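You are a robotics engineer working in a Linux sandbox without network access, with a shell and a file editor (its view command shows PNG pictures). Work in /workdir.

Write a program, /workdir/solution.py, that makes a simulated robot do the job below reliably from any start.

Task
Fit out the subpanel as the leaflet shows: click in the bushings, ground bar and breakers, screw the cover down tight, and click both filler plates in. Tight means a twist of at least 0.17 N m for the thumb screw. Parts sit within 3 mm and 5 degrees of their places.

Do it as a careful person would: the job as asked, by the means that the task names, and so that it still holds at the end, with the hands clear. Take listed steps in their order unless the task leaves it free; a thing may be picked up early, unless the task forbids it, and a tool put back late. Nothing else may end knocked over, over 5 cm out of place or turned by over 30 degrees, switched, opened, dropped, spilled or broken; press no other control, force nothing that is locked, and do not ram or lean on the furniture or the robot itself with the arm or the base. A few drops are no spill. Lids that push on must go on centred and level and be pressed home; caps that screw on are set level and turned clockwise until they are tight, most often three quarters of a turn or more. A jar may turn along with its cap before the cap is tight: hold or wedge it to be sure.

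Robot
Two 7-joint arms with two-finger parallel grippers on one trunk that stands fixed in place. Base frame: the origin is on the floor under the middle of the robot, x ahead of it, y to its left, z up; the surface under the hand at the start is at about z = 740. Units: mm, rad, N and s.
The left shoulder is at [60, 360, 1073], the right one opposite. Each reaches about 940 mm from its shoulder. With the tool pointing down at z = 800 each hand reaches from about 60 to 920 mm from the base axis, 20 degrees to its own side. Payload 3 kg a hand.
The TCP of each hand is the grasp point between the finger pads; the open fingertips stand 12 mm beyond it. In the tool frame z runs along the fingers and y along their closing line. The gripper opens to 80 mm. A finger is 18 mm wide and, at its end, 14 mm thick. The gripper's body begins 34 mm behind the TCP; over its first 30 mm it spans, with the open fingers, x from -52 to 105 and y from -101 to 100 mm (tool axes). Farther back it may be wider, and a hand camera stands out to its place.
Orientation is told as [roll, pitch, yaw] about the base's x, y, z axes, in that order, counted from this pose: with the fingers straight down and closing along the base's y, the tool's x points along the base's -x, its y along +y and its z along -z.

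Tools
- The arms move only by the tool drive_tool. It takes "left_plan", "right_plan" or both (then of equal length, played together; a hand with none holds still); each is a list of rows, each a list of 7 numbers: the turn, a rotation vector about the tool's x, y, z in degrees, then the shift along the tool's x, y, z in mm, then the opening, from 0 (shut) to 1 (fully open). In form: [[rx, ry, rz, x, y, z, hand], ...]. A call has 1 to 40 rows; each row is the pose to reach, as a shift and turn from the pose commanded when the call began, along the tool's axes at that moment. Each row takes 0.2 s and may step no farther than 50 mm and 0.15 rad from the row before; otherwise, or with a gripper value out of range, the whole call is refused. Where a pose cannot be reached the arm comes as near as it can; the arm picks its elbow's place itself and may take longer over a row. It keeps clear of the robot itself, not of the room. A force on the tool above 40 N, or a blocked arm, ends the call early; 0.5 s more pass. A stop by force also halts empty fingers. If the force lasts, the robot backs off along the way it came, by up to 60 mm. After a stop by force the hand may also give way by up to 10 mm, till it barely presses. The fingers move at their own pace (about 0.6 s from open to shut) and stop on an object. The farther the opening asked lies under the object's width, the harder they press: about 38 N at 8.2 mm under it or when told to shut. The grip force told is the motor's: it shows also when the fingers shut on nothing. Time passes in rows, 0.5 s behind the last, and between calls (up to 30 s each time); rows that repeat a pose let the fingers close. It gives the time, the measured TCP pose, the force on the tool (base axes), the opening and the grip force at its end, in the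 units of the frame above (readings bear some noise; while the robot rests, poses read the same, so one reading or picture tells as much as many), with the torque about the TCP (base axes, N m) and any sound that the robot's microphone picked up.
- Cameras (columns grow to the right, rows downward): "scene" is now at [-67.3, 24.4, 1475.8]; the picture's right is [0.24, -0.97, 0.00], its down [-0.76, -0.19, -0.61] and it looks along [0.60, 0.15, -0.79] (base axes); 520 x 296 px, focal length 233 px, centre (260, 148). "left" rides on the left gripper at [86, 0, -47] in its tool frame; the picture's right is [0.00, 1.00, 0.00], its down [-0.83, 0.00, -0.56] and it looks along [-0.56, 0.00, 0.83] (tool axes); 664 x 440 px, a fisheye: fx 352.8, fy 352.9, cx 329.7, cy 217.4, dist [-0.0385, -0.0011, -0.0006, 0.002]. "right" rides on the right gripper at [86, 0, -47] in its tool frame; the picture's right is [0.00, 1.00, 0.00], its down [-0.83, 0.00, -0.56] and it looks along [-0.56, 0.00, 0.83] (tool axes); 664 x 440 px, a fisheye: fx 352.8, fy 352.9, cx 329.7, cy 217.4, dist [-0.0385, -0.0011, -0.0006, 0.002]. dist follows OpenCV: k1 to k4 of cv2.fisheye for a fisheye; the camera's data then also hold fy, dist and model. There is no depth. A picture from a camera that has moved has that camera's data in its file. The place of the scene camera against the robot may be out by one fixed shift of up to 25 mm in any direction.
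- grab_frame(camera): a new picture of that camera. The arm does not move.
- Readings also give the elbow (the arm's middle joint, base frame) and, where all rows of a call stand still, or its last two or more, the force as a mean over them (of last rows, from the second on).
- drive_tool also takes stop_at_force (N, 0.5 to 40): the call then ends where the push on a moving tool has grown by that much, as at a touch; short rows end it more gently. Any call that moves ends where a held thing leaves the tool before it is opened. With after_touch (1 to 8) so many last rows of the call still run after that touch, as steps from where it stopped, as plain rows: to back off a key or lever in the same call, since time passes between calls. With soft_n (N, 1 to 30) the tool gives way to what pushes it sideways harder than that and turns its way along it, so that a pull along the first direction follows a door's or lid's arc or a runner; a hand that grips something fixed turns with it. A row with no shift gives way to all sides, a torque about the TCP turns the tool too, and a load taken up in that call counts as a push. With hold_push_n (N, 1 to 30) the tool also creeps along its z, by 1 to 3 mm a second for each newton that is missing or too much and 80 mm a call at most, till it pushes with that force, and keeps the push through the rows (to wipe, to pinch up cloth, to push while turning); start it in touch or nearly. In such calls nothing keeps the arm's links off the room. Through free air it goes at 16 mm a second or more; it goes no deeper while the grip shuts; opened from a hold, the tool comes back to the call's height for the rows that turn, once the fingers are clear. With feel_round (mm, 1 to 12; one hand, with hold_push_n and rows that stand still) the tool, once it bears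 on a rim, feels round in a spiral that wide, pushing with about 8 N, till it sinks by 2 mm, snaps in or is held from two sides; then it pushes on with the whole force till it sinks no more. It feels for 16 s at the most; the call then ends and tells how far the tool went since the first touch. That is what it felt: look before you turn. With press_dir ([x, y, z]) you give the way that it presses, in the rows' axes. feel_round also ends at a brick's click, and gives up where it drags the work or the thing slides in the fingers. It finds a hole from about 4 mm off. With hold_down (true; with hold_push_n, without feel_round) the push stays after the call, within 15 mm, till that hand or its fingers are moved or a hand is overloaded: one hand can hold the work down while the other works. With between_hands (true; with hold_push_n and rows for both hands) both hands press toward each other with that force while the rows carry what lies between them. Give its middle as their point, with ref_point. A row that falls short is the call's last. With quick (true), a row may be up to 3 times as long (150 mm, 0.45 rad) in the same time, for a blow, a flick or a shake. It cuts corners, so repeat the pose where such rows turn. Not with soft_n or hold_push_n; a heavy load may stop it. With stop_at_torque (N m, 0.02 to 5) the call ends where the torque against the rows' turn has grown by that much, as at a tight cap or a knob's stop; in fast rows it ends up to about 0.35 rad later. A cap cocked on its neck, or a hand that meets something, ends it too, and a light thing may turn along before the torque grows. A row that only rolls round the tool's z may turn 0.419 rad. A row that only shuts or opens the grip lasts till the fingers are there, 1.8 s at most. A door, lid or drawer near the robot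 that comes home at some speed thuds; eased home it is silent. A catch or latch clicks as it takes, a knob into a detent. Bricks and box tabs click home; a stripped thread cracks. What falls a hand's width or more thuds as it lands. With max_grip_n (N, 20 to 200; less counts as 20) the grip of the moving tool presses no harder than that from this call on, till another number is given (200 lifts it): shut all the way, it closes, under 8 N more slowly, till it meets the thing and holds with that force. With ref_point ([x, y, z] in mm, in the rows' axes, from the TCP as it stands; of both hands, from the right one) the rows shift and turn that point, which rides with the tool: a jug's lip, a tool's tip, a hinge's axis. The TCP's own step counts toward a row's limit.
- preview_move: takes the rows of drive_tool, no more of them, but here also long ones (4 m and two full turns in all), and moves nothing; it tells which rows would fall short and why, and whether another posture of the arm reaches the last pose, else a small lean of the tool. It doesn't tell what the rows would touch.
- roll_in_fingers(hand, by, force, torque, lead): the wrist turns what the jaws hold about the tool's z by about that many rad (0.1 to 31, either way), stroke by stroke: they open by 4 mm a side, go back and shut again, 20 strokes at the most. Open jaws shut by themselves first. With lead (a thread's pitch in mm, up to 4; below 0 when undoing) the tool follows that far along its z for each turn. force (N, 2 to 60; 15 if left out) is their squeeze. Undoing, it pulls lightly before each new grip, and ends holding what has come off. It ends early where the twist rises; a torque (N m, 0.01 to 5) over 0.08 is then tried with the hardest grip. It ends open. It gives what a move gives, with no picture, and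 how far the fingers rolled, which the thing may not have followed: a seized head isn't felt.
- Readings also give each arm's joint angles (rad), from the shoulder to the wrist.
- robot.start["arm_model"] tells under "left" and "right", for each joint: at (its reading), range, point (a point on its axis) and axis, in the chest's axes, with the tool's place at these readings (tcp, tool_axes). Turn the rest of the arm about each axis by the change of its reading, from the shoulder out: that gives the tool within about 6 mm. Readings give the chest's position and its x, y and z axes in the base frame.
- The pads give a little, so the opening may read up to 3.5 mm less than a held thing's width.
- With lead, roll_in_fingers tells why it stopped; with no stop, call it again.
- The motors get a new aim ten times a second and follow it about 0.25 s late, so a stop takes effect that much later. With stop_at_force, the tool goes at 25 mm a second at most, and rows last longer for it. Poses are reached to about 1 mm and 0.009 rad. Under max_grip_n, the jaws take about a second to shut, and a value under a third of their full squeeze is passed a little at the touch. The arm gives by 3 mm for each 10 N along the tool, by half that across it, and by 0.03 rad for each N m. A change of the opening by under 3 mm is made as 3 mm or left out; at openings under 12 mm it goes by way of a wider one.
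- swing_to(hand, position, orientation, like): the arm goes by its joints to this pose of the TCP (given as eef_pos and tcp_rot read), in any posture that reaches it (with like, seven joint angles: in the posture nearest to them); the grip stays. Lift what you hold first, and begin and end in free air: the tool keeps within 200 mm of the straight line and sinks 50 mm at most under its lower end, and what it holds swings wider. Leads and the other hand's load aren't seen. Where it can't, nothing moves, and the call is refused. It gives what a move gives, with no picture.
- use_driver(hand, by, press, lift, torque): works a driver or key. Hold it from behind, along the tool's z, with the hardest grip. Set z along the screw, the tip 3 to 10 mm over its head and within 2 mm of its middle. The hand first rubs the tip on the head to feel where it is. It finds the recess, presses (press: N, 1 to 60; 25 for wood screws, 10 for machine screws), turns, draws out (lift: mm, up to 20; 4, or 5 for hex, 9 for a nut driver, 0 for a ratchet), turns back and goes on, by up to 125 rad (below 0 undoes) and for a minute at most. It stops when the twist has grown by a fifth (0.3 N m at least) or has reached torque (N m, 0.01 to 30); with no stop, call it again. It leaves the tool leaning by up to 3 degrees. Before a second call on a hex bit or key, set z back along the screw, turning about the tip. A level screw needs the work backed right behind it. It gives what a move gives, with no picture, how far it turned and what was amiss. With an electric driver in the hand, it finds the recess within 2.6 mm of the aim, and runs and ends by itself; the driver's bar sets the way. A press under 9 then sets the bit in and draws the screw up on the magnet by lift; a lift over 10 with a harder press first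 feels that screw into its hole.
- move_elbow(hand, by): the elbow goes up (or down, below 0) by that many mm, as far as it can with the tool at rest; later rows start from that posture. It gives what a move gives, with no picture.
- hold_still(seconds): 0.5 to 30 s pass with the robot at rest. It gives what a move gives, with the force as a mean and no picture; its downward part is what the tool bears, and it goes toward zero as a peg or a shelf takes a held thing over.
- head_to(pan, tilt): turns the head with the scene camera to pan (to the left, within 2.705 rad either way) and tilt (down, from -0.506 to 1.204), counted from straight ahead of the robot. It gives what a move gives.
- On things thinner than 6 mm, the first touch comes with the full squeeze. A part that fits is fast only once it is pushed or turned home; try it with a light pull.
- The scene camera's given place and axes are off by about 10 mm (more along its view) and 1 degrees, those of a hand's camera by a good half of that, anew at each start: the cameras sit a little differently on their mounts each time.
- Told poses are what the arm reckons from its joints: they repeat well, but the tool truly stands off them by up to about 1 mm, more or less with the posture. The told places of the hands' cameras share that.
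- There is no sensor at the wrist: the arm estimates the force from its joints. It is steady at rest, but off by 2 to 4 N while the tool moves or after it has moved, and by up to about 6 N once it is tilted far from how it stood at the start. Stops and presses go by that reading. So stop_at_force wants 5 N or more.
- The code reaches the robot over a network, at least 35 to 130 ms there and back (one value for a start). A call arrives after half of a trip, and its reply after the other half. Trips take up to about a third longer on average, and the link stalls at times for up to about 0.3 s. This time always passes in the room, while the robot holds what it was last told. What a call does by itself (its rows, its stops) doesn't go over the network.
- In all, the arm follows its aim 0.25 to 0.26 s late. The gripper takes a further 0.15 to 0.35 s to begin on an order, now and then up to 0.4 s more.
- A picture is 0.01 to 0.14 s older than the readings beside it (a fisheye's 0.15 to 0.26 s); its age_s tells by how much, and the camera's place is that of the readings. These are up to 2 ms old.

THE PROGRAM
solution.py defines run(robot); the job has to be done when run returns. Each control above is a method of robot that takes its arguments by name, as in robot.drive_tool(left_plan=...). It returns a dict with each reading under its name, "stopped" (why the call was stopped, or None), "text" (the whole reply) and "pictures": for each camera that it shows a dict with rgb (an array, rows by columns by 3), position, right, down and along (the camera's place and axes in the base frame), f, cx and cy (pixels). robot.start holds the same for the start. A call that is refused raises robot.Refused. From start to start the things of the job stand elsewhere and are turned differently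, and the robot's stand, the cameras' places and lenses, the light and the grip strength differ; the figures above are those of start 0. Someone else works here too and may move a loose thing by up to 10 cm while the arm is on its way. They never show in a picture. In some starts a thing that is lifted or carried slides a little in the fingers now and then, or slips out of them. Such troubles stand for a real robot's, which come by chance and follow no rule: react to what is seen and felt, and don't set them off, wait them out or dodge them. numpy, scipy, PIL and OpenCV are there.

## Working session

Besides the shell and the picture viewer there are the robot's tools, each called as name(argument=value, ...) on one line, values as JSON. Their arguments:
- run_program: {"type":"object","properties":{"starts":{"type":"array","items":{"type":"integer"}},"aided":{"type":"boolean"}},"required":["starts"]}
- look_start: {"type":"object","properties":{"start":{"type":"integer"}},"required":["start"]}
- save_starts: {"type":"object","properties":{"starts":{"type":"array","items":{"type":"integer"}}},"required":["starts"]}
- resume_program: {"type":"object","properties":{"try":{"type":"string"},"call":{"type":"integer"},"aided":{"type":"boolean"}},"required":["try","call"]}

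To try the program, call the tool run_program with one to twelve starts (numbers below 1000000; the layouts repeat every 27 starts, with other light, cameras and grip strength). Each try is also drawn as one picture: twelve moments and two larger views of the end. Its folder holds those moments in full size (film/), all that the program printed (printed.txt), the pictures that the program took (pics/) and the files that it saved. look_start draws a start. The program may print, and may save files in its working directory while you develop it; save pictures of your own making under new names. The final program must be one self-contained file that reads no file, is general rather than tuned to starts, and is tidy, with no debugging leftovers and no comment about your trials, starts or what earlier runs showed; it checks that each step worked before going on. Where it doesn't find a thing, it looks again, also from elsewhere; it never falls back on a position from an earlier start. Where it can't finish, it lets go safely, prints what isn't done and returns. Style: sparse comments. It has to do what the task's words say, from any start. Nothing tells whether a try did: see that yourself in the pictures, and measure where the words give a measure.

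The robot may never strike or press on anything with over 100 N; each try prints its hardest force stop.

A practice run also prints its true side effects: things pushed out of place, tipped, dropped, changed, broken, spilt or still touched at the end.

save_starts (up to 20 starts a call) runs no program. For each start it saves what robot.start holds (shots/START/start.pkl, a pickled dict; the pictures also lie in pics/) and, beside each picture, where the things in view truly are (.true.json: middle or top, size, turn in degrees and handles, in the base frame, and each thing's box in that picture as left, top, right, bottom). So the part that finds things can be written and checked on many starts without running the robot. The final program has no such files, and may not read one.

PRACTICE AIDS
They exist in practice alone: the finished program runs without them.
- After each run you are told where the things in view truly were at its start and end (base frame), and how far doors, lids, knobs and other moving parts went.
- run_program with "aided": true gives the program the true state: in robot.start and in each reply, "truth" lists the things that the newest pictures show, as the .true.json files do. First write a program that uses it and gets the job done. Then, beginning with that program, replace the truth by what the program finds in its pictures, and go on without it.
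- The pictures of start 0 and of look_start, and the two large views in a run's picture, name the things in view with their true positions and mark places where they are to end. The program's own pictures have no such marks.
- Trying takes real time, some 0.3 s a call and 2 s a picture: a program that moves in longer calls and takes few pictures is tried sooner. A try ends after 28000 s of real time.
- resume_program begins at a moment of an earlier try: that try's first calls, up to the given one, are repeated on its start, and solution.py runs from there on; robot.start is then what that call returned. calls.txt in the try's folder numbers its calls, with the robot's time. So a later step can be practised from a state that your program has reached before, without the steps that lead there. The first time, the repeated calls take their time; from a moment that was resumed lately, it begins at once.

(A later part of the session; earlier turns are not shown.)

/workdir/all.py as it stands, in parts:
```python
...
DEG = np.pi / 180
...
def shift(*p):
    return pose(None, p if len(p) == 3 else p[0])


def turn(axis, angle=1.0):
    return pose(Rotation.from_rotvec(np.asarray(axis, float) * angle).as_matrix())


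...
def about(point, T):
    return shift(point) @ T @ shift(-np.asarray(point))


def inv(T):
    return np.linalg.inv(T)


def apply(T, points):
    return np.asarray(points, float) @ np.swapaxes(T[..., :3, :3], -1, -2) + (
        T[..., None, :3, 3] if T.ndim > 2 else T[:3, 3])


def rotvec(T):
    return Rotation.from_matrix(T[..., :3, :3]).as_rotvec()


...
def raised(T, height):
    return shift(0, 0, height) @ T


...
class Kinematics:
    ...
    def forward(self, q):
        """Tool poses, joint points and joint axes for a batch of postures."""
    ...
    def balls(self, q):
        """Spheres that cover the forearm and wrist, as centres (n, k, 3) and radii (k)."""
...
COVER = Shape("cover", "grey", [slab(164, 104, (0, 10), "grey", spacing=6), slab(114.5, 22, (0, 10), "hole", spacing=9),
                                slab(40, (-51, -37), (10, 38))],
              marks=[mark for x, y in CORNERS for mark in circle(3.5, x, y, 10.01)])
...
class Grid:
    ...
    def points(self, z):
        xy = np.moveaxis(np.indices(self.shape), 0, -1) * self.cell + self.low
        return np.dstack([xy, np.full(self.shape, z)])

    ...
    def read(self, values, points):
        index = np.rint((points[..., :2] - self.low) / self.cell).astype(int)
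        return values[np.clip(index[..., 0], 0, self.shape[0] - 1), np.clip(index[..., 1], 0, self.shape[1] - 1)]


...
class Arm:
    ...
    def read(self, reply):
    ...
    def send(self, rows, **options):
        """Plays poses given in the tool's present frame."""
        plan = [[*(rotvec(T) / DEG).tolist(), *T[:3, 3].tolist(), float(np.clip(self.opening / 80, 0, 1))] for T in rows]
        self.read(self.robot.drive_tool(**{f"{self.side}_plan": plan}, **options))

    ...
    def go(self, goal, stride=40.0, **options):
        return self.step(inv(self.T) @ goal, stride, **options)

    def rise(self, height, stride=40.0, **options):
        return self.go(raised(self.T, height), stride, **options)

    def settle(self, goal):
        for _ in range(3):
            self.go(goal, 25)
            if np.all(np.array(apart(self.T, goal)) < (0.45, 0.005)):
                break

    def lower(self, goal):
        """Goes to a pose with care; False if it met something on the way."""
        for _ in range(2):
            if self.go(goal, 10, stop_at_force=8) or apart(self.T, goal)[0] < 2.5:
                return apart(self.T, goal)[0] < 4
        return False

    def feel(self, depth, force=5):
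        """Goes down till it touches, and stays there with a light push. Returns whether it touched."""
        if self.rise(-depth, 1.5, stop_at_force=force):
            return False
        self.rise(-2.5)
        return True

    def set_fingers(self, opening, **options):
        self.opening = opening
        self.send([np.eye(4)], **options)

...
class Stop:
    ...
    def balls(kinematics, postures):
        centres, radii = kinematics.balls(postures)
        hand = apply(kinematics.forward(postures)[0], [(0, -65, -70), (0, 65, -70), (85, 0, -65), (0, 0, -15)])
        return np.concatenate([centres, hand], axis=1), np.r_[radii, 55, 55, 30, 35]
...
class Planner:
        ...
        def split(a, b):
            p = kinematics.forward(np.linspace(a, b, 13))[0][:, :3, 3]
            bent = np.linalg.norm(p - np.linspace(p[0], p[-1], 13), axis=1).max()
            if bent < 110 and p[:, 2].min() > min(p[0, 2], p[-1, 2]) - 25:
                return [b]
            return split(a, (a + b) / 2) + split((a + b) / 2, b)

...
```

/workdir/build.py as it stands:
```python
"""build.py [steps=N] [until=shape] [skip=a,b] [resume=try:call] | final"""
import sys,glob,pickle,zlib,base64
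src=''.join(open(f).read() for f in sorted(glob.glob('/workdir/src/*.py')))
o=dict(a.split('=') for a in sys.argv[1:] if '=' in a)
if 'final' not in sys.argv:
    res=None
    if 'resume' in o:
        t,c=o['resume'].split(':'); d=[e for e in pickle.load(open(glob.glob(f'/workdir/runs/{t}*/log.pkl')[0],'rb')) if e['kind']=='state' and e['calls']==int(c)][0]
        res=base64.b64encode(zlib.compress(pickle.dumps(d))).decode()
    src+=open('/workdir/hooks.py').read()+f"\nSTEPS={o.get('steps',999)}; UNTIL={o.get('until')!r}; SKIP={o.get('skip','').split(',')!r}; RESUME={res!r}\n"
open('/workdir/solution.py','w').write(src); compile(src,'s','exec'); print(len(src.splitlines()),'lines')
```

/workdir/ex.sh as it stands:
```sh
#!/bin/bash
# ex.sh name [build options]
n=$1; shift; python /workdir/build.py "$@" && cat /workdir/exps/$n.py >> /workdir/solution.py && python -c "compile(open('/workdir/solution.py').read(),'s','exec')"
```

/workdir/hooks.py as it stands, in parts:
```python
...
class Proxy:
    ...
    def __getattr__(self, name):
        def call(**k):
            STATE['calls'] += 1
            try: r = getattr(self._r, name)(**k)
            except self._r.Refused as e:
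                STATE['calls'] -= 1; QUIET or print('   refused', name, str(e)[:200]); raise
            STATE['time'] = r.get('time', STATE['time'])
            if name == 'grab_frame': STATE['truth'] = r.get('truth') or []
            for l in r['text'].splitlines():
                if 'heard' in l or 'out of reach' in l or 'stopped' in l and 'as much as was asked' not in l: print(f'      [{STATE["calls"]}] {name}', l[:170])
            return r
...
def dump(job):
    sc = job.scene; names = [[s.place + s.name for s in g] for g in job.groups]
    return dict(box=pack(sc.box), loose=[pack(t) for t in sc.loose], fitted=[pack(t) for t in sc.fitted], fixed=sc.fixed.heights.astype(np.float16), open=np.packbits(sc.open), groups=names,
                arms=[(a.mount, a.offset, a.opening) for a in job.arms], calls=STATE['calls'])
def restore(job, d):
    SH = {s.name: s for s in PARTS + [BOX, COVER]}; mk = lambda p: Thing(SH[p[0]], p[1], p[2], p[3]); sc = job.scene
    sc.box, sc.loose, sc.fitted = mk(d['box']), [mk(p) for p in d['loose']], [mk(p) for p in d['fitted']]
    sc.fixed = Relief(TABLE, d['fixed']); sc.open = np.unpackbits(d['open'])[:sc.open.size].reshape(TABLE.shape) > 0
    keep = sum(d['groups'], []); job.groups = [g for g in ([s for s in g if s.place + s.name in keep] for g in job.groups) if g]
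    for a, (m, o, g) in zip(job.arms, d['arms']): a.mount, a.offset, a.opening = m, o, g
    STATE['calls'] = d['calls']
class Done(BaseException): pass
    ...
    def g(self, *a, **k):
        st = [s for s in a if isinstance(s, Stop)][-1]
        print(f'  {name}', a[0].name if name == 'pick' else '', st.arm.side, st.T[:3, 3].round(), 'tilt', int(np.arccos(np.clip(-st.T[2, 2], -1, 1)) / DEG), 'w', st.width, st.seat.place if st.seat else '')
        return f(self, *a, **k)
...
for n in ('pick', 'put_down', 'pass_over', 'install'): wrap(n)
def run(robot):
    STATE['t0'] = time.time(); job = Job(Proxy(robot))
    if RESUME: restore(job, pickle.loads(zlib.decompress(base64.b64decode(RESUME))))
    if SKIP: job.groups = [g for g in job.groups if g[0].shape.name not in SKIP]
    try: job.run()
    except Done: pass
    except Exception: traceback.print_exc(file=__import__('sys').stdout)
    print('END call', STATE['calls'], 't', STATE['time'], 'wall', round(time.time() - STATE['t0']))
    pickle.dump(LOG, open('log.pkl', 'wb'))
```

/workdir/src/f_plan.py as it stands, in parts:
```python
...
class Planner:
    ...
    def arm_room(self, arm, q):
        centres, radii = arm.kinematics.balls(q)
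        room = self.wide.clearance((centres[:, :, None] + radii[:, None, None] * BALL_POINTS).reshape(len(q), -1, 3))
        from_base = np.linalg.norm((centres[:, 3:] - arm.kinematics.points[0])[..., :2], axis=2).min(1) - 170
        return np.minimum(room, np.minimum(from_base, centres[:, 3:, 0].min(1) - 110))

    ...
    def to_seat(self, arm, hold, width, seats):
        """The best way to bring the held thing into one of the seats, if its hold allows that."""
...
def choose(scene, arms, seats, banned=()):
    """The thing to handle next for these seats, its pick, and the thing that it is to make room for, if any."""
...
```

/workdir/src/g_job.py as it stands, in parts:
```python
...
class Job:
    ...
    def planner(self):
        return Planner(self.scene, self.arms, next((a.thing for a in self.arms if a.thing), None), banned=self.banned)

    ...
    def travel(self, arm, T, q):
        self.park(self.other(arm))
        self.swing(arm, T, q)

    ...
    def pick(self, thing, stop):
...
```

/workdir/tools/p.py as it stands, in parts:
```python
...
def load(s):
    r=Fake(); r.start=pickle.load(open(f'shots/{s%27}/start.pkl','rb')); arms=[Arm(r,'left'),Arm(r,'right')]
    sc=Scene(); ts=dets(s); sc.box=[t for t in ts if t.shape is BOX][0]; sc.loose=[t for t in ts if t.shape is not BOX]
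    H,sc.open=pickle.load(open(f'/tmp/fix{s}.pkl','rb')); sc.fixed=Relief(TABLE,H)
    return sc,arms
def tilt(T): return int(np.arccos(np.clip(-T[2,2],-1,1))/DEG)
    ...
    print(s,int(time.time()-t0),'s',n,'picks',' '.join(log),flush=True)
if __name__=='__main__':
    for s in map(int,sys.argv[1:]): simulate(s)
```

run_program(starts=[54,55,56,57])

```text
start 54: the program ran to its end; ended at 540 s after 189 calls; force stops 0; side effects: none; picture: runs/024_start54/film.png
truly, at the start (base frame, mm): panel cover middle [539.0, 694.0, 759.0], turned 22.0 degrees; cable bushing middle [748.0, 91.0, 751.0], turned 8.0 degrees; cable bushing middle [762.0, 145.0, 751.0], turned 167.0 degrees; cable bushing middle [686.0, -183.0, 751.0], turned 13.0 degrees; cable bushing middle [433.0, -74.0, 751.0], turned 151.0 degrees; ground bar middle [730.0, 415.0, 745.0], turned -106.0 degrees; fifty amp breaker middle [676.0, -119.0, 773.0], turned -89.0 degrees; thirty amp breaker middle [563.0, 73.0, 759.0], turned 25.0 degrees; twenty amp breaker middle [334.0, -27.0, 749.0], turned -174.0 degrees; ground fault breaker middle [605.0, -41.0, 749.0], turned 18.0 degrees; fifteen amp breaker middle [745.0, -13.0, 749.0], turned 87.0 degrees; twenty amp breaker middle [467.0, -238.0, 749.0], turned -43.0 degrees; ground fault breaker middle [517.0, -66.0, 749.0], turned -123.0 degrees; fifteen amp breaker middle [448.0, 53.0, 749.0], turned -20.0 degrees; thumb screw middle [589.0, -185.0, 755.0], turned -5.0 degrees; thumb screw middle [758.0, -232.0, 755.0], turned -165.0 degrees
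truly, at the end (base frame, mm): panel cover middle [539.0, 694.0, 759.0], turned 22.0 degrees; cable bushing middle [748.0, 91.0, 751.0], turned 8.0 degrees; cable bushing middle [762.0, 145.0, 751.0], turned 167.0 degrees; cable bushing middle [686.0, -183.0, 751.0], turned 13.0 degrees; cable bushing middle [433.0, -74.0, 751.0], turned 151.0 degrees; ground bar middle [730.0, 415.0, 745.0], turned -106.0 degrees; fifty amp breaker middle [676.0, -119.0, 773.0], turned -89.0 degrees; thirty amp breaker middle [563.0, 73.0, 759.0], turned 25.0 degrees; twenty amp breaker middle [334.0, -27.0, 749.0], turned -174.0 degrees; ground fault breaker middle [605.0, -41.0, 749.0], turned 18.0 degrees; fifteen amp breaker middle [745.0, -13.0, 749.0], turned 87.0 degrees; twenty amp breaker middle [467.0, -238.0, 749.0], turned -43.0 degrees; ground fault breaker middle [517.0, -66.0, 749.0], turned -123.0 degrees; fifteen amp breaker middle [448.0, 53.0, 749.0], turned -20.0 degrees; thumb screw middle [589.0, -185.0, 755.0], turned -5.0 degrees; thumb screw middle [758.0, -232.0, 755.0], turned -165.0 degrees
180 5

start 55: the program ran to its end; ended at 533 s after 208 calls; force stops 0; side effects: none; picture: runs/024_start55/film.png
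truly, at the start (base frame, mm): panel cover middle [562.0, 331.0, 759.0], turned -170.0 degrees; cable bushing middle [661.0, -464.0, 751.0], turned -99.0 degrees; cable bushing middle [736.0, -123.0, 751.0], turned 106.0 degrees; cable bushing middle [866.0, -382.0, 751.0], turned -173.0 degrees; cable bushing middle [789.0, -487.0, 751.0], turned 92.0 degrees; ground bar middle [784.0, -59.0, 745.0], turned -96.0 degrees; fifty amp breaker middle [373.0, -351.0, 759.0], turned -78.0 degrees; thirty amp breaker middle [641.0, -373.0, 759.0], turned 87.0 degrees; twenty amp breaker middle [435.0, -211.0, 749.0], turned -54.0 degrees; ground fault breaker middle [715.0, 22.0, 773.0], turned -158.0 degrees; fifteen amp breaker middle [516.0, -359.0, 749.0], turned 58.0 degrees; twenty amp breaker middle [624.0, -296.0, 773.0], turned -79.0 degrees; ground fault breaker middle [535.0, -221.0, 749.0], turned -79.0 degrees; fifteen amp breaker middle [506.0, -548.0, 749.0], turned -92.0 degrees; thumb screw middle [608.0, -509.0, 755.0], turned 2.0 degrees; thumb screw middle [702.0, -255.0, 755.0], turned 139.0 degrees
truly, at the end (base frame, mm): panel cover middle [562.0, 331.0, 759.0], turned -170.0 degrees; cable bushing middle [661.0, -464.0, 751.0], turned -99.0 degrees; cable bushing middle [736.0, -123.0, 751.0], turned 106.0 degrees; cable bushing middle [866.0, -382.0, 751.0], turned -173.0 degrees; cable bushing middle [789.0, -487.0, 751.0], turned 92.0 degrees; ground bar middle [784.0, -59.0, 745.0], turned -96.0 degrees; fifty amp breaker middle [373.0, -351.0, 759.0], turned -78.0 degrees; thirty amp breaker middle [641.0, -373.0, 759.0], turned 87.0 degrees; twenty amp breaker middle [435.0, -211.0, 749.0], turned -54.0 degrees; ground fault breaker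 middle [715.0, 22.0, 773.0], turned -158.0 degrees; fifteen amp breaker middle [516.0, -359.0, 749.0], turned 58.0 degrees; twenty amp breaker middle [624.0, -296.0, 773.0], turned -79.0 degrees; ground fault breaker middle [535.0, -221.0, 749.0], turned -79.0 degrees; fifteen amp breaker middle [506.0, -548.0, 749.0], turned -92.0 degrees; thumb screw middle [608.0, -509.0, 755.0], turned 2.0 degrees; thumb screw middle [702.0, -255.0, 755.0], turned 139.0 degrees
201 4

start 56: the program ran to its end; ended at 543 s after 190 calls; force stops 0; side effects: none; picture: runs/024_start56/film.png
truly, at the start (base frame, mm): panel cover middle [556.0, 416.0, 759.0], turned -170.0 degrees; cable bushing middle [806.0, -492.0, 751.0], turned -42.0 degrees; cable bushing middle [864.0, -310.0, 751.0], turned -44.0 degrees; cable bushing middle [799.0, -413.0, 751.0], turned -86.0 degrees; cable bushing middle [742.0, -480.0, 751.0], turned -91.0 degrees; ground bar middle [749.0, 173.0, 745.0], turned -56.0 degrees; fifty amp breaker middle [589.0, -450.0, 759.0], turned 114.0 degrees; thirty amp breaker middle [582.0, -254.0, 759.0], turned 28.0 degrees; twenty amp breaker middle [761.0, -232.0, 749.0], turned -171.0 degrees; ground fault breaker middle [754.0, -41.0, 749.0], turned -143.0 degrees; fifteen amp breaker middle [718.0, -386.0, 749.0], turned 13.0 degrees; twenty amp breaker middle [711.0, -272.0, 749.0], turned 63.0 degrees; ground fault breaker middle [393.0, -117.0, 749.0], turned -56.0 degrees; fifteen amp breaker middle [364.0, -353.0, 749.0], turned -9.0 degrees; thumb screw middle [736.0, -324.0, 755.0], turned 149.0 degrees; thumb screw middle [878.0, -392.0, 755.0], turned -170.0 degrees
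truly, at the end (base frame, mm): panel cover middle [556.0, 416.0, 759.0], turned -170.0 degrees; cable bushing middle [806.0, -492.0, 751.0], turned -42.0 degrees; cable bushing middle [864.0, -310.0, 751.0], turned -44.0 degrees; cable bushing middle [799.0, -413.0, 751.0], turned -86.0 degrees; cable bushing middle [742.0, -480.0, 751.0], turned -91.0 degrees; ground bar middle [749.0, 173.0, 745.0], turned -56.0 degrees; fifty amp breaker middle [589.0, -450.0, 759.0], turned 114.0 degrees; thirty amp breaker middle [582.0, -254.0, 759.0], turned 28.0 degrees; twenty amp breaker middle [761.0, -232.0, 749.0], turned -171.0 degrees; ground fault breaker middle [754.0, -41.0, 749.0], turned -143.0 degrees; fifteen amp breaker middle [718.0, -386.0, 749.0], turned 13.0 degrees; twenty amp breaker middle [711.0, -272.0, 749.0], turned 63.0 degrees; ground fault breaker middle [393.0, -117.0, 749.0], turned -56.0 degrees; fifteen amp breaker middle [364.0, -353.0, 749.0], turned -9.0 degrees; thumb screw middle [736.0, -324.0, 755.0], turned 149.0 degrees; thumb screw middle [878.0, -392.0, 755.0], turned -170.0 degrees
186 1

start 57: the program ran to its end; ended at 551 s after 185 calls; force stops 0; side effects: none; picture: runs/024_start57/film.png
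truly, at the start (base frame, mm): panel cover middle [545.0, 476.0, 759.0], turned -144.0 degrees; cable bushing middle [734.0, -155.0, 751.0], turned -95.0 degrees; cable bushing middle [751.0, -459.0, 751.0], turned 20.0 degrees; cable bushing middle [790.0, -190.0, 751.0], turned 29.0 degrees; cable bushing middle [520.0, -454.0, 751.0], turned -140.0 degrees; ground bar middle [745.0, 141.0, 745.0], turned 161.0 degrees; fifty amp breaker middle [645.0, -437.0, 759.0], turned 99.0 degrees; thirty amp breaker middle [613.0, -150.0, 759.0], turned 112.0 degrees; twenty amp breaker middle [323.0, -123.0, 749.0], turned 53.0 degrees; ground fault breaker middle [758.0, 47.0, 749.0], turned 107.0 degrees; fifteen amp breaker middle [511.0, -229.0, 749.0], turned 176.0 degrees; twenty amp breaker middle [656.0, -334.0, 749.0], turned -15.0 degrees; ground fault breaker middle [426.0, -391.0, 749.0], turned -153.0 degrees; fifteen amp breaker middle [791.0, -368.0, 749.0], turned 174.0 degrees; thumb screw middle [787.0, -100.0, 755.0], turned 125.0 degrees; thumb screw middle [874.0, -368.0, 755.0], turned -85.0 degrees
truly, at the end (base frame, mm): panel cover middle [545.0, 476.0, 759.0], turned -144.0 degrees; cable bushing middle [734.0, -155.0, 751.0], turned -95.0 degrees; cable bushing middle [751.0, -459.0, 751.0], turned 20.0 degrees; cable bushing middle [790.0, -190.0, 751.0], turned 29.0 degrees; cable bushing middle [520.0, -454.0, 751.0], turned -140.0 degrees; ground bar middle [745.0, 141.0, 745.0], turned 161.0 degrees; fifty amp breaker middle [645.0, -437.0, 759.0], turned 99.0 degrees; thirty amp breaker middle [613.0, -150.0, 759.0], turned 112.0 degrees; twenty amp breaker middle [323.0, -123.0, 749.0], turned 53.0 degrees; ground fault breaker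 middle [758.0, 47.0, 749.0], turned 107.0 degrees; fifteen amp breaker middle [511.0, -229.0, 749.0], turned 176.0 degrees; twenty amp breaker middle [656.0, -334.0, 749.0], turned -15.0 degrees; ground fault breaker middle [426.0, -391.0, 749.0], turned -153.0 degrees; fifteen amp breaker middle [791.0, -368.0, 749.0], turned 174.0 degrees; thumb screw middle [787.0, -100.0, 755.0], turned 125.0 degrees; thumb screw middle [874.0, -368.0, 755.0], turned -85.0 degrees
176 6
```

```bash
cd /workdir; export OMP_NUM_THREADS=1; python - <<'E'
exec(open('tools/p.py').read().split("if __name__")[0])
S=sum([pickle.load(open(f,'rb')) for f in sorted(glob.glob('runs/024*/swings.pkl'))],[])
sc,arms=load(27); A={a.side:a for a in arms}
ok=[e for e in S if e['ok']]
d=np.array([np.abs(e['q1']-e['q']).max() for e in ok]); print(np.percentile(d,[50,90,99,100]))
print(A['left'].kinematics.low,A['left'].kinematics.high,A['left'].kinematics.points[0],A['right'].kinematics.points[0])
for e in S:
    if not e['ok']:
        k=A[e['side']].kinematics; T,P,_=k.forward(np.array([e['q0'],e['q']]))
        print(e['side'],e['last'],'from',e['q0'],'to',e['q'],'\n    tcp',T[0,:3,3].round(),T[1,:3,3].round(),'tilt',tilt(T[0]),tilt(T[1]),'elbow',P[0,3].round(),P[1,3].round(),'wrist',P[1,5].round(),'\n    ',e['why'][:60],'|',e['preview'][:260].replace('\n',' '))
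E
```

```text
[0.02 0.06 0.15 0.36]
[-2.86 -1.73 -2.86  0.1  -2.86 -0.58 -3.65] [2.86 1.73 2.86 3.04 2.86 3.12 2.08] [  60.2  360.  1073.1] [  60.2 -360.  1073.1]
left True from [ 1.05  1.02  0.05  0.94 -0.48  1.59 -2.19] to [ 1.44  1.1  -0.12  0.87 -0.77  1.97 -0.89] 
    tcp [ 477. -219.  892.] [ 349. -239.  942.] tilt 33 67 elbow [ 213.   87. 1167.] [ 112.   46. 1145.] wrist [ 192. -332. 1074.] 
     it found no way there; nothing moved | left hand would fall short: row 1 (row 1: the arm would meet the other arm; short by 62.0 mm and 0.611 rad; no clear posture reaches the last pose from here)
right True from [ 1.14  0.51 -0.14  1.95 -1.32  1.16 -0.77] to [ 1.21  0.85  0.    1.11  0.    1.19 -1.53] 
    tcp [518.  71. 929.] [332. 357. 948.] tilt 66 0 elbow [ 165. -161. 1310.] [ 163.  -88. 1221.] wrist [ 301.  274. 1155.] 
     it found no way there; nothing moved | every row is in reach
right True from [ 0.87  1.02 -0.01  0.99 -0.15  2.44 -0.15] to [ 1.35  0.5  -0.14  1.82 -0.89  1.01 -1.05] 
    tcp [423.  14. 944.] [378. 209. 935.] tilt 75 45 elbow [ 263. -123. 1169.] [ 120. -145. 1312.] wrist [ 246.  169. 1113.] 
     it found no way there; nothing moved | right hand would fall short: row 1 (row 1: the arm would meet the other arm; short by 32.0 mm and 0.314 rad; no clear posture reaches the last pose from here; it does with the tool turned by [0.175, -0.052, 0.192] rad about the base axes)
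right True from [ 0.81  0.94 -0.04  0.97 -0.24  1.25 -1.46] to [ 1.22  0.76  0.    1.31  0.    1.07 -3.25] 
    tcp [644. 158. 938.] [312. 338. 924.] tilt 14 0 elbow [ 273. -143. 1192.] [ 155.  -98. 1244.] wrist [ 282.  255. 1131.] 
     it found no way there; nothing moved | every row is in reach
right True from [ 0.95  0.49 -0.02  1.81 -0.47  1.5  -0.5 ] to [ 1.44  0.78 -0.19  1.51 -1.19  1.41 -0.88] 
    tcp [445.   2. 917.] [424. 233. 947.] tilt 44 75 elbow [ 191. -180. 1313.] [ 111.  -85. 1242.] wrist [ 226.  241. 1055.] 
     it found no way there; nothing moved | right hand would fall short: row 1 (row 1: the arm would meet the other arm; short by 24.0 mm and 0.122 rad; no clear posture reaches the last pose from here; it does with the tool turned by [-0.017, -0.192, 0.175] rad about the base axes)
left True from [ 1.    0.44 -0.24  1.95 -1.24  0.45 -1.29] to [ 1.28  1.09 -0.09  0.7  -0.55  1.82 -0.96] 
    tcp [ 561. -107.  942.] [ 407. -264.  959.] tilt 45 44 elbow [ 189.  196. 1324.] [ 158.   57. 1145.] wrist [ 286. -315. 1141.] 
     it found no way there; nothing moved | left hand would fall short: row 1 (row 1: the arm would meet the other arm; short by 40.0 mm and 0.175 rad; no clear posture reaches the last pose from here; it does with the tool turned by [-0.227, 0.0, -0.122] rad about the base axes)
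right True from [ 0.6   0.42  0.02  1.83 -0.02  0.89 -2.62] to [ 1.21  0.87 -0.    1.12 -0.    1.15 -3.09] 
    tcp [583.  13. 942.] [330. 358. 923.] tilt 0 0 elbow [ 229. -243. 1327.] [ 164.  -84. 1213.] wrist [ 299.  276. 1130.] 
     it found no way there; nothing moved | every row is in reach
right True from [ 0.77 -0.07  0.12  2.72 -0.17  0.24 -2.79] to [ 1.45  0.8  -0.34  1.45 -1.42  0.67 -1.04] 
    tcp [341.  -6. 916.] [431. 355. 950.] tilt 14 67 elbow [  96. -311. 1394.] [ 122.  -84. 1236.] wrist [ 286.  233. 1072.] 
     it found no way there; nothing moved | right hand would fall short: row 1 (row 1: the arm would meet the other arm; short by 40.0 mm and 0.105 rad; no clear posture reaches the last pose from here; it does with the tool turned by [0.105, 0.035, 0.244] rad about the base axes)
right True from [ 0.58  0.34 -0.02  1.98  0.01  0.83  0.02] to [ 1.31  1.04 -0.12  0.89 -0.69  1.39 -1.25] 
    tcp [575. -36. 937.] [428. 328. 942.] tilt 0 44 elbow [ 214. -262. 1344.] [ 150.  -59. 1163.] wrist [ 277.  308. 1108.] 
     it found no way there; nothing moved | right hand would fall short: row 1 (row 1: the arm would meet the other arm; short by 34.0 mm and 0.192 rad; no clear posture reaches the last pose from here; it does with the tool turned by [0.157, -0.087, 0.192] rad about the base axes)
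right True from [ 0.78  0.68 -0.06  1.47 -0.52  1.18 -1.11] to [ 1.63  0.76 -0.36  1.6  -1.54  0.66 -0.88] 
    tcp [628.  42. 932.] [312. 367. 920.] tilt 29 66 elbow [ 250. -179. 1268.] [  73.  -86. 1250.] wrist [ 189.  233. 1052.] 
     it found no way there; nothing moved | right hand would fall short: row 1 (row 1: the arm would meet the other arm; short by 153.0 mm and 0.541 rad; no clear posture reaches the last pose from here; it does with the tool turned by [0.14, -0.14, 0.175] rad about the base axes)
left True from [ 0.77  0.36 -0.01  1.9  -0.34  1.32 -0.54] to [ 1.23  0.57 -0.02  1.69 -0.09  0.63 -2.82] 
    tcp [491.  30. 946.] [ 317. -319.  938.] tilt 29 15 elbow [ 195.  230. 1341.] [ 141.  135. 1295.] wrist [ 263. -193. 1117.] 
     it found no way there; nothing moved | every row is in reach
left True from [0.78 0.55 0.18 1.73 0.13 0.89 0.18] to [ 1.35  0.49 -0.08  1.75 -0.53  1.11 -1.02] 
    tcp [ 431. -192.  908.] [ 312. -223.  938.] tilt 11 30 elbow [ 217.  184. 1299.] [ 114.  145. 1313.] wrist [ 219. -191. 1140.] 
     it found no way there; nothing moved | left hand would fall short: row 1 (row 1: the arm would meet the other arm; short by 3.0 mm and 0.052 rad; no clear posture reaches the last pose from here; it does with the tool turned by [-0.227, 0.07, -0.087] rad about the base axes)
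right True from [ 0.23  0.37 -0.07  1.64 -0.47  1.55 -0.95] to [ 1.4   1.2  -0.15  0.76 -0.91  2.   -1.  ] 
    tcp [ 649. -356. 1051.] [402. 233. 949.] tilt 36 74 elbow [ 247. -322. 1339.] [ 129.  -43. 1113.] wrist [ 226.  332. 1048.] 
     it found no way there; nothing moved | right hand would fall short: row 1 (row 1: the arm would meet the other arm; short by 23.0 mm and 0.052 rad; no clear posture reaches the last pose from here; it does with the tool turned by [-0.227, -0.314, 0.349] rad about the base axes)
right True from [ 1.18  0.83 -0.01  1.26 -0.34  1.52 -1.98] to [ 1.44  0.92 -0.09  1.19 -0.65  1.97 -0.67] 
    tcp [380. 213. 891.] [313. 184. 929.] tilt 33 67 elbow [ 172.  -94. 1225.] [ 108.  -63. 1199.] wrist [ 186.  301. 1074.] 
     it found no way there; nothing moved | right hand would fall short: row 1 (row 1: the arm would meet the other arm; short by 62.0 mm and 1.03 rad; no clear posture reaches the last pose from here; it does with the tool turned by [0.454, 0.244, 0.0] rad about the base axes)
right True from [ 0.58  0.43 -0.04  1.83 -0.24  1.02 -0.89] to [ 1.58  0.59 -0.2   1.86 -1.32  1.29 -0.73] 
    tcp [603. -73. 927.] [339. 214. 933.] tilt 15 75 elbow [ 236. -249. 1325.] [  74. -116. 1290.] wrist [ 148.  186. 1050.] 
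     it found no way there; nothing moved | right hand would fall short: row 1 (row 1: the arm would meet the other arm; short by 85.0 mm and 0.367 rad; no clear posture reaches the last pose from here; it does with the tool turned by [0.07, -0.017, 0.244] rad about the base axes)
right True from [ 1.25  0.7  -0.08  1.5  -0.64  1.89 -0.61] to [ 1.42  0.66 -0.11  1.5  -0.73  1.29 -1.02] 
    tcp [391.  81. 951.] [336. 263. 951.] tilt 66 44 elbow [ 151. -109. 1261.] [ 107. -106. 1273.] wrist [ 201.  247. 1129.] 
     it found no way there; nothing moved | right hand would fall short: row 1 (row 1: the arm would meet the other arm; short by 148.0 mm and 0.698 rad; no clear posture reaches the last pose from here; it does with the tool turned by [0.244, 0.471, 0.0] rad about the base axes)
```

```bash
cd /workdir; export OMP_NUM_THREADS=1; python - <<'E'
exec(open('tools/p.py').read().split("if __name__")[0])
S=sum([pickle.load(open(f,'rb')) for f in sorted(glob.glob('runs/024*/swings.pkl'))],[])
sc,arms=load(27); A={a.side:a for a in arms}
rows=[]
for e in S:
    a=A[e['side']]; k=a.kinematics; q=e['q']; C,R=k.balls(q[None]); C=C[0]*(1,a.sign,1)
    dist=np.linalg.norm(C[:,:2]-(60,-360),axis=1)-R
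    P=k.forward(q[None])[1][0]*(1,a.sign,1)
    rows.append((dist.min(),q[0],C[0,0],C[0,1],C[0,2],np.linalg.norm(P[5,:2]-(60,-360)),P[5,2],e['ok'],'reach' in e.get('preview','')[:25]))
rows=np.array(rows)
np.set_printoptions(precision=2)
print(rows[np.argsort(rows[:,0])][:45])
print(rows[np.argsort(-rows[:,1])][:30])
print(S[-1]['other'], A['left'].kinematics.forward(S[-1]['other'][None])[1])
E
```

```text
[[  41.99    1.44  112.48   45.64 1144.69  135.19 1073.53    0.      0.  ]
 [  46.97    1.44  107.74   62.62 1199.4   139.21 1073.68    0.      0.  ]
 [  49.99    1.63   72.52   85.59 1249.72  181.39 1051.83    0.      0.  ]
 [  79.48    1.58   74.41  116.15 1289.85  195.25 1049.93    0.      0.  ]
 [  81.28    1.4   128.76   43.23 1113.16  168.66 1048.08    0.      0.  ]
 [  88.97    1.42  107.    106.19 1273.18  180.69 1129.47    0.      0.  ]
 [ 122.93    1.42  124.48   51.57 1159.02  193.32 1033.26    1.      0.  ]
 [ 123.81    1.35  113.95  145.28 1313.28  231.47 1140.44    0.      0.  ]
 [ 125.2     1.31  149.69   59.13 1163.19  223.22 1107.87    0.      0.  ]
 [ 125.75    1.44  111.47   84.94 1241.5   204.4  1054.88    0.      0.  ]
 [ 127.25    1.28  158.04   56.81 1145.1   230.06 1140.74    0.      0.  ]
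 [ 133.99    1.22  154.65   98.31 1244.11  245.72 1130.92    0.      1.  ]
 [ 137.25    1.45  122.35   84.01 1236.23  259.82 1071.7     0.      0.  ]
 [ 137.43    1.22  160.99   86.78 1220.99  249.42 1165.84    1.      0.  ]
 [ 141.26    1.21  163.84   83.82 1213.2   253.25 1130.39    0.      1.  ]
 [ 143.43    1.21  163.38   87.73 1220.98  255.42 1154.9     0.      1.  ]
 [ 147.79    1.54   79.91  160.2  1330.73  261.39 1059.56    1.      0.  ]
 [ 148.67    1.35  119.87  145.16 1311.69  266.12 1112.95    0.      0.  ]
 [ 156.1     1.23  140.88  134.74 1295.43  263.26 1116.63    0.      1.  ]
 [ 160.32    1.19  157.11  119.91 1272.21  271.84 1153.91    1.      0.  ]
 [ 162.69    1.5   112.37   92.39 1252.95  264.16 1100.11    1.      0.  ]
 [ 163.13    1.2   178.37   62.66 1138.46  272.21 1154.14    1.      0.  ]
 [ 164.94    1.18  169.86   96.48 1231.89  276.91 1166.7     1.      0.  ]
 [ 168.41    1.21  176.75   64.8  1150.26  275.01 1115.75    1.      0.  ]
 [ 169.18    1.16  180.04   77.01 1183.56  279.05 1156.54    1.      0.  ]
 [ 171.24    1.19  169.03   92.38 1225.36  279.97 1103.44    1.      0.  ]
 [ 171.69    1.22  160.28  101.86 1246.39  276.08 1106.24    1.      0.  ]
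 [ 174.99    1.18  144.8   152.45 1310.68  284.36 1152.55    1.      0.  ]
 [ 175.17    1.4   129.37   98.34 1255.94  279.32 1057.11    1.      0.  ]
 [ 176.41    1.24  151.99  108.63 1260.26  272.84 1099.06    1.      0.  ]
 [ 178.73    1.36  137.12   95.08 1247.88  283.82 1057.24    1.      0.  ]
 [ 179.41    1.44  101.52  169.34 1335.05  299.78 1068.65    1.      0.  ]
 [ 180.93    1.15  174.09  104.09 1241.09  292.93 1128.56    1.      0.  ]
 [ 186.15    1.15  188.52   71.73 1157.45  297.28 1148.43    1.      0.  ]
 [ 186.58    1.14  175.02  107.83 1246.03  298.57 1124.9     1.      0.  ]
 [ 189.71    1.33  130.88  127.57 1291.33  278.42 1089.8     1.      0.  ]
 [ 191.37    1.21  165.09  102.   1243.62  294.05 1115.63    1.      0.  ]
 [ 192.92    1.15  147.69  162.63 1318.19  302.79 1166.01    1.      0.  ]
 [ 192.96    1.49   87.14  192.88 1352.43  310.15 1068.96    1.      0.  ]
 [ 195.68    1.51   78.85  220.38 1367.73  314.38 1093.9     1.      0.  ]
 [ 198.33    1.8    61.94  114.47 1288.41  309.22 1085.91    1.      0.  ]
 [ 198.68    1.2   166.51  105.95 1248.69  306.15 1066.25    1.      0.  ]
 [ 199.4     1.14  159.53  146.18 1299.14  310.13 1127.72    1.      0.  ]
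 [ 199.74    1.14  191.71   77.78 1171.76  310.9  1052.19    1.      0.  ]
 [ 201.62    0.6   234.61  176.93 1279.83  303.55 1107.99    1.      0.  ]]
[[ 217.85    1.84   61.01  168.57 1337.68  326.84 1078.95    1.      0.  ]
 [ 198.33    1.8    61.94  114.47 1288.41  309.22 1085.91    1.      0.  ]
 [ 387.42    1.78  121.75  358.39 1393.81  496.79 1129.35    1.      0.  ]
 [ 489.57    1.75  139.52  381.89 1389.13  596.47 1121.89    1.      0.  ]
 [  49.99    1.63   72.52   85.59 1249.72  181.39 1051.83    0.      0.  ]
 [ 349.4     1.6   109.33  182.74 1342.93  461.23 1062.94    1.      0.  ]
 [  79.48    1.58   74.41  116.15 1289.85  195.25 1049.93    0.      0.  ]
 [ 147.79    1.54   79.91  160.2  1330.73  261.39 1059.56    1.      0.  ]
 [ 195.68    1.51   78.85  220.38 1367.73  314.38 1093.9     1.      0.  ]
 [ 267.37    1.51  145.04   53.23 1146.17  395.18 1039.14    1.      0.  ]
 [ 162.69    1.5   112.37   92.39 1252.95  264.16 1100.11    1.      0.  ]
 [ 192.96    1.49   87.14  192.88 1352.43  310.15 1068.96    1.      0.  ]
 [ 252.9     1.46  125.01  118.88 1283.67  356.68 1052.52    1.      0.  ]
 [ 137.25    1.45  122.35   84.01 1236.23  259.82 1071.7     0.      0.  ]
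 [ 125.75    1.44  111.47   84.94 1241.5   204.4  1054.88    0.      0.  ]
 [ 179.41    1.44  101.52  169.34 1335.05  299.78 1068.65    1.      0.  ]
 [  41.99    1.44  112.48   45.64 1144.69  135.19 1073.53    0.      0.  ]
 [  46.97    1.44  107.74   62.62 1199.4   139.21 1073.68    0.      0.  ]
 [ 122.93    1.42  124.48   51.57 1159.02  193.32 1033.26    1.      0.  ]
 [  88.97    1.42  107.    106.19 1273.18  180.69 1129.47    0.      0.  ]
 [ 211.38    1.42   94.06  215.72 1364.16  330.4  1091.94    1.      0.  ]
 [  81.28    1.4   128.76   43.23 1113.16  168.66 1048.08    0.      0.  ]
 [ 175.17    1.4   129.37   98.34 1255.94  279.32 1057.11    1.      0.  ]
 [ 203.98    1.39  108.67  174.8  1337.67  315.06 1072.32    1.      0.  ]
 [ 229.07    1.37  104.75  197.96 1353.1   336.52 1072.42    1.      0.  ]
 [ 178.73    1.36  137.12   95.08 1247.88  283.82 1057.24    1.      0.  ]
 [ 231.55    1.36  107.38  214.02 1361.39  352.12 1099.3     1.      0.  ]
 [ 123.81    1.35  113.95  145.28 1313.28  231.47 1140.44    0.      0.  ]
 [ 148.67    1.35  119.87  145.16 1311.69  266.12 1112.95    0.      0.  ]
 [ 189.71    1.33  130.88  127.57 1291.33  278.42 1089.8     1.      0.  ]]
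[-0.89 -0.46 -0.03  2.52 -0.02  1.08 -0.91] [[[  60.2   360.   1073.1 ]
  [  60.2   360.   1073.1 ]
  [ -28.63  250.39 1355.84]
  [  15.72  309.4  1392.69]
  [ 246.17  609.14 1286.49]
  [ 246.17  609.14 1286.49]
  [ 300.1   678.88 1179.61]]]
```

```bash
cd /workdir; python - <<'E'
p='src/f_plan.py'; s=open(p).read()
s=s.replace("""        return np.minimum(room, np.minimum(from_base, centres[:, 3:, 0].min(1) - 110))""",
"""        from_other = np.linalg.norm((centres - arm.kinematics.points[0] * (1, -1, 1))[..., :2], axis=2) - radii - 170
        return np.min([room, from_base, from_other.min(1), centres[:, 3:, 0].min(1) - 110], axis=0)""")
open(p,'w').write(s)
p='build.py'; s=open(p).read()
a=s.index("        t,c=o['resume']"); b=s.index("    src+=open('/workdir/hooks.py')")
s=s[:a]+"""        res={}
        for r in o['resume'].split(','):
            t,c=r.split(':'); dr=glob.glob(f'/workdir/runs/{t}*')[0]; d=[e for e in pickle.load(open(dr+'/log.pkl','rb')) if e['kind']=='state' and e['calls']==int(c)][0]
            d['arm_model']=pickle.load(open(f"/workdir/shots/{int(dr.split('start')[1].split('_')[0])%27}/start.pkl",'rb'))['arm_model']
            res[[float(l.split()[1]) for l in open(dr+'/calls.txt') if l.split()[0]==c][0]]=d
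        res=base64.b64encode(zlib.compress(pickle.dumps(res))).decode()
"""+s[b:]
open(p,'w').write(s)
p='hooks.py'; s=open(p).read()
a=s.index("def run(robot):")
s=s[:a]+'''def make_job(robot):
    STATE['t0'] = time.time(); d = None
    if RESUME and robot.start['time'] > 1:
        res = pickle.loads(zlib.decompress(base64.b64decode(RESUME))); d = res[min(res, key=lambda t: abs(t - robot.start['time']))]
        robot.start.setdefault('arm_model', d['arm_model'])
    job = Job(Proxy(robot))
    if d: restore(job, d)
    if SKIP: job.groups = [g for g in job.groups if g[0].shape.name not in SKIP]
    return job
def main(job): job.run()
def run(robot):
    job = make_job(robot)
    try: main(job)
    except Done: pass
    except Exception: traceback.print_exc(file=__import__('sys').stdout)
    print('END call', STATE['calls'], 't', STATE['time'], 'wall', round(time.time() - STATE['t0']))
    pickle.dump(LOG, open('log.pkl', 'wb'))
'''
s=s.replace("STATE['time'] = r.get('time', STATE['time'])","STATE['time'] = r.get('time', STATE['time']); STATE['text'] = r['text']")
open(p,'w').write(s)
E
grep -n "== call" runs/023_start70/printed.txt | head -24
cat > exps/tol.py <<'E'

def where(arm, goal, box, point):
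    """offset of a part's point from where the goal has it, box axes; rotation"""
    d = box[:3, :3].T @ (apply(arm.T, point) - apply(goal, point))
    return d, box[:3, :3].T @ rotvec(arm.T @ inv(goal)) / DEG
def show(tag, arm, goal, box, point):
    d, r = where(arm, goal, box, point)
    print(f'[{STATE["calls"]}]', tag, d, r, 'F', box[:3, :3].T @ arm.force, round(arm.gap, 1), (arm.stopped or '')[:70])
def take(job):
    group = job.groups[0]; thing, stop, _ = choose(job.scene, job.arms, group); arm = stop.arm
    while not job.pick(thing, stop):
        thing, stop, _ = choose(job.scene, job.arms, group); arm = stop.arm
    seat = job.planner().to_seat(arm, arm.hold, arm.width, group)
    job.travel(arm, seat.before, seat.q)
    return arm, thing, seat
def felt(): return ' '.join(l for l in STATE['text'].splitlines() if 'feel' in l or 'felt' in l or 'touch' in l)[:200]
def breaker(job):
    arm, thing, seat = take(job); box, goal = job.scene.box.T, seat.T; P = arm.hold[:3, 3]
    off = lambda x, y: shift(box[:3, :2] @ (x, y)) @ goal
    arm.settle(raised(off(3, 0), 72)); arm.lower(raised(off(3, 0), 20))
    for x, y in [(3, 0), (2.2, 0), (1.5, 0), (0.8, 0), (0, 0), (-0.6, 0), (0.5, -2.2), (0.5, -1.5), (0.5, -0.8), (0.5, 0.8), (0.5, 1.5), (0.5, 2.2)]:
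        arm.settle(raised(off(x, y), 20)); show(f'at {x} {y}', arm, goal, box, P); arm.feel(24, 7); show('    feel', arm, goal, box, P); arm.rise(20 - where(arm, goal, box, P)[0][2] + 6, 5)
    for x, y in [(2.5, 0), (2, 2), (2, -2), (0.5, 2.2), (0.5, -2.2), (3, 1)]:
        arm.settle(raised(off(x, y), 20)); arm.feel(24, 7); show(f'at {x} {y}', arm, goal, box, P); t = STATE['time']
        arm.send([np.eye(4)] * 2, hold_push_n=9, feel_round=3); show(f'    round {STATE["time"] - t:.0f}s', arm, goal, box, P); print('      ', felt())
        if arm.clicked: break
        arm.rise(20 - where(arm, goal, box, P)[0][2] + 6, 5)
def cover(job):
    arm, thing, seat = take(job); box, goal = job.scene.box.T, seat.T; P = arm.hold[:3, 3]
    off = lambda x, y, a=0: shift(box[:3, :2] @ (x, y)) @ about(box[:3, 3], turn(Z, a * DEG)) @ goal
    h = lambda: where(arm, goal, box, P)[0][2]
    arm.settle(raised(off(-1, 0), 72)); arm.lower(raised(off(-1, 0), 40)); arm.settle(raised(off(-1, 0), 16)); show('hover', arm, goal, box, P)
    arm.feel(20, 7); show('feel', arm, goal, box, P)
    for _ in range(4):
        if h() < 2: break
        t = STATE['time']; arm.send([np.eye(4)] * 2, hold_push_n=9, feel_round=3); show(f'    round {STATE["time"] - t:.0f}s', arm, goal, box, P); print('      ', felt())
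    if h() > 2: return
    arm.set_fingers(20); arm.set_fingers(0); arm.rise(3.5, 2); show('in', arm, goal, box, P); here = arm.T.copy(); ends = []
    for d in ((1, 0), (-1, 0), (0, 1), (0, -1)):
        arm.go(shift(box[:3, :2] @ d * 5) @ here, 0.3, stop_at_force=8); show(f'side {d}', arm, goal, box, P); arm.settle(here)
    for a in (1.5, -1.5):
        arm.send([turn(Z, a * DEG * k / 10) for k in range(1, 11)], stop_at_torque=0.5); show(f'yaw {a}', arm, goal, box, P); arm.settle(here)
    goal = raised(here, -2.5); rng = np.random.default_rng(0)
    for n in range(10):
        x, y, a = rng.uniform(-1, 1, 3) * (2, 2, 0.4)
        arm.rise(24 - h(), 4); arm.settle(raised(off(x, y, a), 16)); arm.feel(20, 7); show(f'trial {x:.1f} {y:.1f} {a:.2f}', arm, goal, box, P)
        for _ in range(3):
            if h() < 2: break
            t = STATE['time']; arm.send([np.eye(4)] * 2, hold_push_n=9, feel_round=3); show(f'    round {STATE["time"] - t:.0f}s', arm, goal, box, P); print('      ', felt())
        if h() < 2: arm.set_fingers(20); arm.settle(goal); arm.set_fingers(0)
def main(job):
    (cover if job.groups[0][0].shape is COVER else breaker)(job)
E
```

```text
5:== call 100 t=151 wall=245 bushing
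14:== call 133 t=228 wall=297 bushing
23:== call 166 t=274 wall=336 bushing
32:== call 199 t=319 wall=374 bushing
41:== call 232 t=364 wall=408 ground bar
47:== call 267 t=430 wall=465 ground bar
56:== call 309 t=489 wall=509 orange double breaker
61:== call 325 t=522 wall=540 orange double breaker
72:== call 369 t=579 wall=600 green double breaker
80:== call 394 t=615 wall=633 red breaker
85:== call 410 t=646 wall=660 red breaker
88:== call 415 t=652 wall=666 red breaker
93:== call 432 t=679 wall=692 red breaker
105:== call 466 t=725 wall=734 yellow breaker
112:== call 486 t=752 wall=755 yellow breaker
117:== call 505 t=789 wall=785 yellow breaker
126:== call 539 t=832 wall=829 blue breaker
130:== call 566 t=870 wall=859 blue breaker
135:== call 586 t=907 wall=887 blue breaker
138:== call 593 t=919 wall=895 blue breaker
149:== call 627 t=965 wall=940 red breaker
154:== call 647 t=1000 wall=965 red breaker
157:== call 654 t=1013 wall=974 red breaker
167:== call 687 t=1059 wall=1018 yellow breaker
```

```bash
cd /workdir; ./ex.sh tol resume=023_start70:432,023_start70:814
```

```text
2043 lines
```

resume_program(try="023_start70", call=432)

```text
start 70: the program ran to its end; ended at 808 s after 95 calls; force stops 0; side effects: lc breaker2 is still touched; picture: runs/025_start70/film.png
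truly, at the start (base frame, mm): panel cover middle [597.0, 442.0, 759.0], turned 73.0 degrees; cable bushing middle [700.0, -367.0, 751.0], turned -21.0 degrees; cable bushing middle [770.0, -246.0, 751.0], turned -53.0 degrees; cable bushing middle [799.0, -96.0, 751.0], turned 42.0 degrees; cable bushing middle [748.0, -308.0, 751.0], turned -20.0 degrees; ground bar middle [722.0, 163.0, 745.0], turned -112.0 degrees; fifty amp breaker middle [421.0, -457.0, 759.0], turned 83.0 degrees; thirty amp breaker middle [535.0, -195.0, 773.0], turned -93.0 degrees; twenty amp breaker middle [641.0, -220.0, 749.0], turned -161.0 degrees; ground fault breaker middle [433.0, -117.0, 749.0], turned 140.0 degrees; fifteen amp breaker middle [737.0, -474.0, 749.0], turned -115.0 degrees; twenty amp breaker middle [893.0, -269.0, 749.0], turned -168.0 degrees; ground fault breaker middle [367.0, -332.0, 749.0], turned 179.0 degrees; fifteen amp breaker middle [309.0, -122.0, 749.0], turned -146.0 degrees; thumb screw middle [560.0, -421.0, 755.0], turned -139.0 degrees; thumb screw middle [620.0, -348.0, 755.0], turned 10.0 degrees
truly, at the end (base frame, mm): panel cover middle [597.0, 442.0, 759.0], turned 73.0 degrees; cable bushing middle [661.0, -60.0, 756.0], turned -68.0 degrees; cable bushing middle [661.0, 60.0, 756.0], turned -69.0 degrees; cable bushing middle [661.0, 0.0, 756.0], turned -5.0 degrees; cable bushing middle [661.0, 120.0, 756.0], turned -101.0 degrees; ground bar middle [515.0, 30.0, 759.0], turned 90.0 degrees; fifty amp breaker middle [590.0, 125.0, 799.0], turned -90.0 degrees; thirty amp breaker middle [590.0, 87.0, 799.0], turned -90.0 degrees; twenty amp breaker middle [590.0, 58.0, 800.0], turned -90.0 degrees; ground fault breaker middle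 [433.0, -117.0, 749.0], turned 140.0 degrees; fifteen amp breaker middle [737.0, -474.0, 749.0], turned -115.0 degrees; twenty amp breaker middle [893.0, -269.0, 749.0], turned -168.0 degrees; ground fault breaker middle [367.0, -332.0, 749.0], turned 179.0 degrees; fifteen amp breaker middle [309.0, -122.0, 749.0], turned -146.0 degrees; thumb screw middle [560.0, -421.0, 755.0], turned -139.0 degrees; thumb screw middle [620.0, -348.0, 755.0], turned 10.0 degrees
  pick red breaker left [368.  40. 794.] tilt 0 w 42 
   [439|1] pick 0.82 [ 1.8 -0.3  0. ] [0.  0.  0.3]
[452] at 3 0 [ 2.3  0.5 20. ] [-0.1 -0.   0.3] F [-0.7  2.7 -0.8] 41.4 
[454]     feel [1.3 0.2 6.1] [0.1 0.6 0.4] F [-3.6 -1.2  4.5] 41.4 
[458] at 2.2 0 [ 1.9  0.1 19.9] [-0.2  0.1 -0. ] F [-1.6  3.1 -2.4] 41.4 
[460]     feel [ 1.1 -0.2  1.3] [-0.2  0.2  0.1] F [-4.1 -2.7  4.7] 41.4 
[464] at 1.5 0 [ 1.6 -0.3 20.1] [-0.1 -0.2 -0. ] F [-1.5  1.7 -1.3] 41.4 
[466]     feel [ 1.2 -0.3  1.3] [-0.3 -0.   0.1] F [-4.5  1.6  5.6] 41.4 
[470] at 0.8 0 [ 0.8  0.2 19.8] [-0.3 -0.2  0.1] F [-1.3  2.9 -1.2] 41.4 
[472]     feel [ 1.1 -0.3  1.2] [-0.3 -0.2  0.1] F [-0.7  1.3  4.8] 41.4 
[476] at 0 0 [ 0.1 -0.4 19.5] [ 0.2 -0.  -0.3] F [ 2.   0.9 -1.4] 41.4 
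[478]     feel [ 0.4 -0.5  1.3] [0.3 0.  0.2] F [ 1.6 -0.5  3.3] 41.4 
      [479] drive_tool heard: pop
      [480] drive_tool heard: snap
[482] at -0.6 0 [-0.3 -0.3 19.4] [ 0.1 -0.1  0.2] F [ 3.3  2.2 -1.7] 41.4 
[484]     feel [-0.  -0.   1.1] [-0.1 -0.1  0.1] F [0.6 0.4 4.8] 41.4 
[488] at 0.5 -2.2 [ 0.4 -2.7 19.7] [-0.4  0.1 -0.4] F [ 0.1  3.7 -0.8] 41.4 
[490]     feel [ 0.8 -1.2  6. ] [-0.4  0.1 -0.3] F [0.  5.5 5.2] 41.4 
[494] at 0.5 -1.5 [ 0.7 -1.8 19.5] [ 0.1  0.1 -0.3] F [-1.   2.5  0.2] 41.4 
[496]     feel [ 0.4 -0.7  1.6] [ 0.1  0.2 -0.3] F [0.1 3.2 3.3] 41.4 
[500] at 0.5 -0.8 [ 0.1 -0.5 19.5] [-0.2  0.1 -0.3] F [-1.4  2.1 -2.7] 41.4 
[502]     feel [ 0.2 -0.3  1.3] [-0.2  0.2 -0.3] F [-0.9  0.8  6.7] 41.4 
[506] at 0.5 0.8 [ 0.2  0.7 19.8] [-0.2  0.1 -0.3] F [-0.1  3.  -1.4] 41.4 
[508]     feel [0.1 0.5 6.9] [ 0.   0.3 -0.2] F [-0.5 -3.1  4.6] 41.4 
[512] at 0.5 1.5 [ 1.1  2.5 20.6] [0.2 0.1 0.1] F [-1.8  2.5 -0.8] 41.4 
[514]     feel [0.6 1.8 7.8] [0.3 0.1 0.2] F [-2.8  0.9  4.3] 41.4 
[518] at 0.5 2.2 [ 0.7  2.2 19.7] [ 0.2 -0.2 -0.2] F [-1.   2.3 -1.7] 41.4 
[520]     feel [0.5 2.1 8.1] [ 0.3 -0.1 -0.2] F [-1.7 -0.3  4.3] 41.4 
[526] at 2.5 0 [1.1 0.6 6.4] [ 0.3  0.4 -0. ] F [-4.3 -0.2  5. ] 41.4 
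      [527] drive_tool stopped in row 2 (left hand): it sank and bears again, or is held from two sides; the commanded pose is now the measured one
[527]     round 2s [ 1.1 -0.5  1.4] [-0.3 -0.6 -0.1] F [-1.8  0.7  1.2] 41.4 stopped in row 2 (left hand): it sank and bears again, or is held from
       the left tool went since the first touch: [-0.6, 1.1, -5.0]
END call 527 t 808.3 wall 110
```

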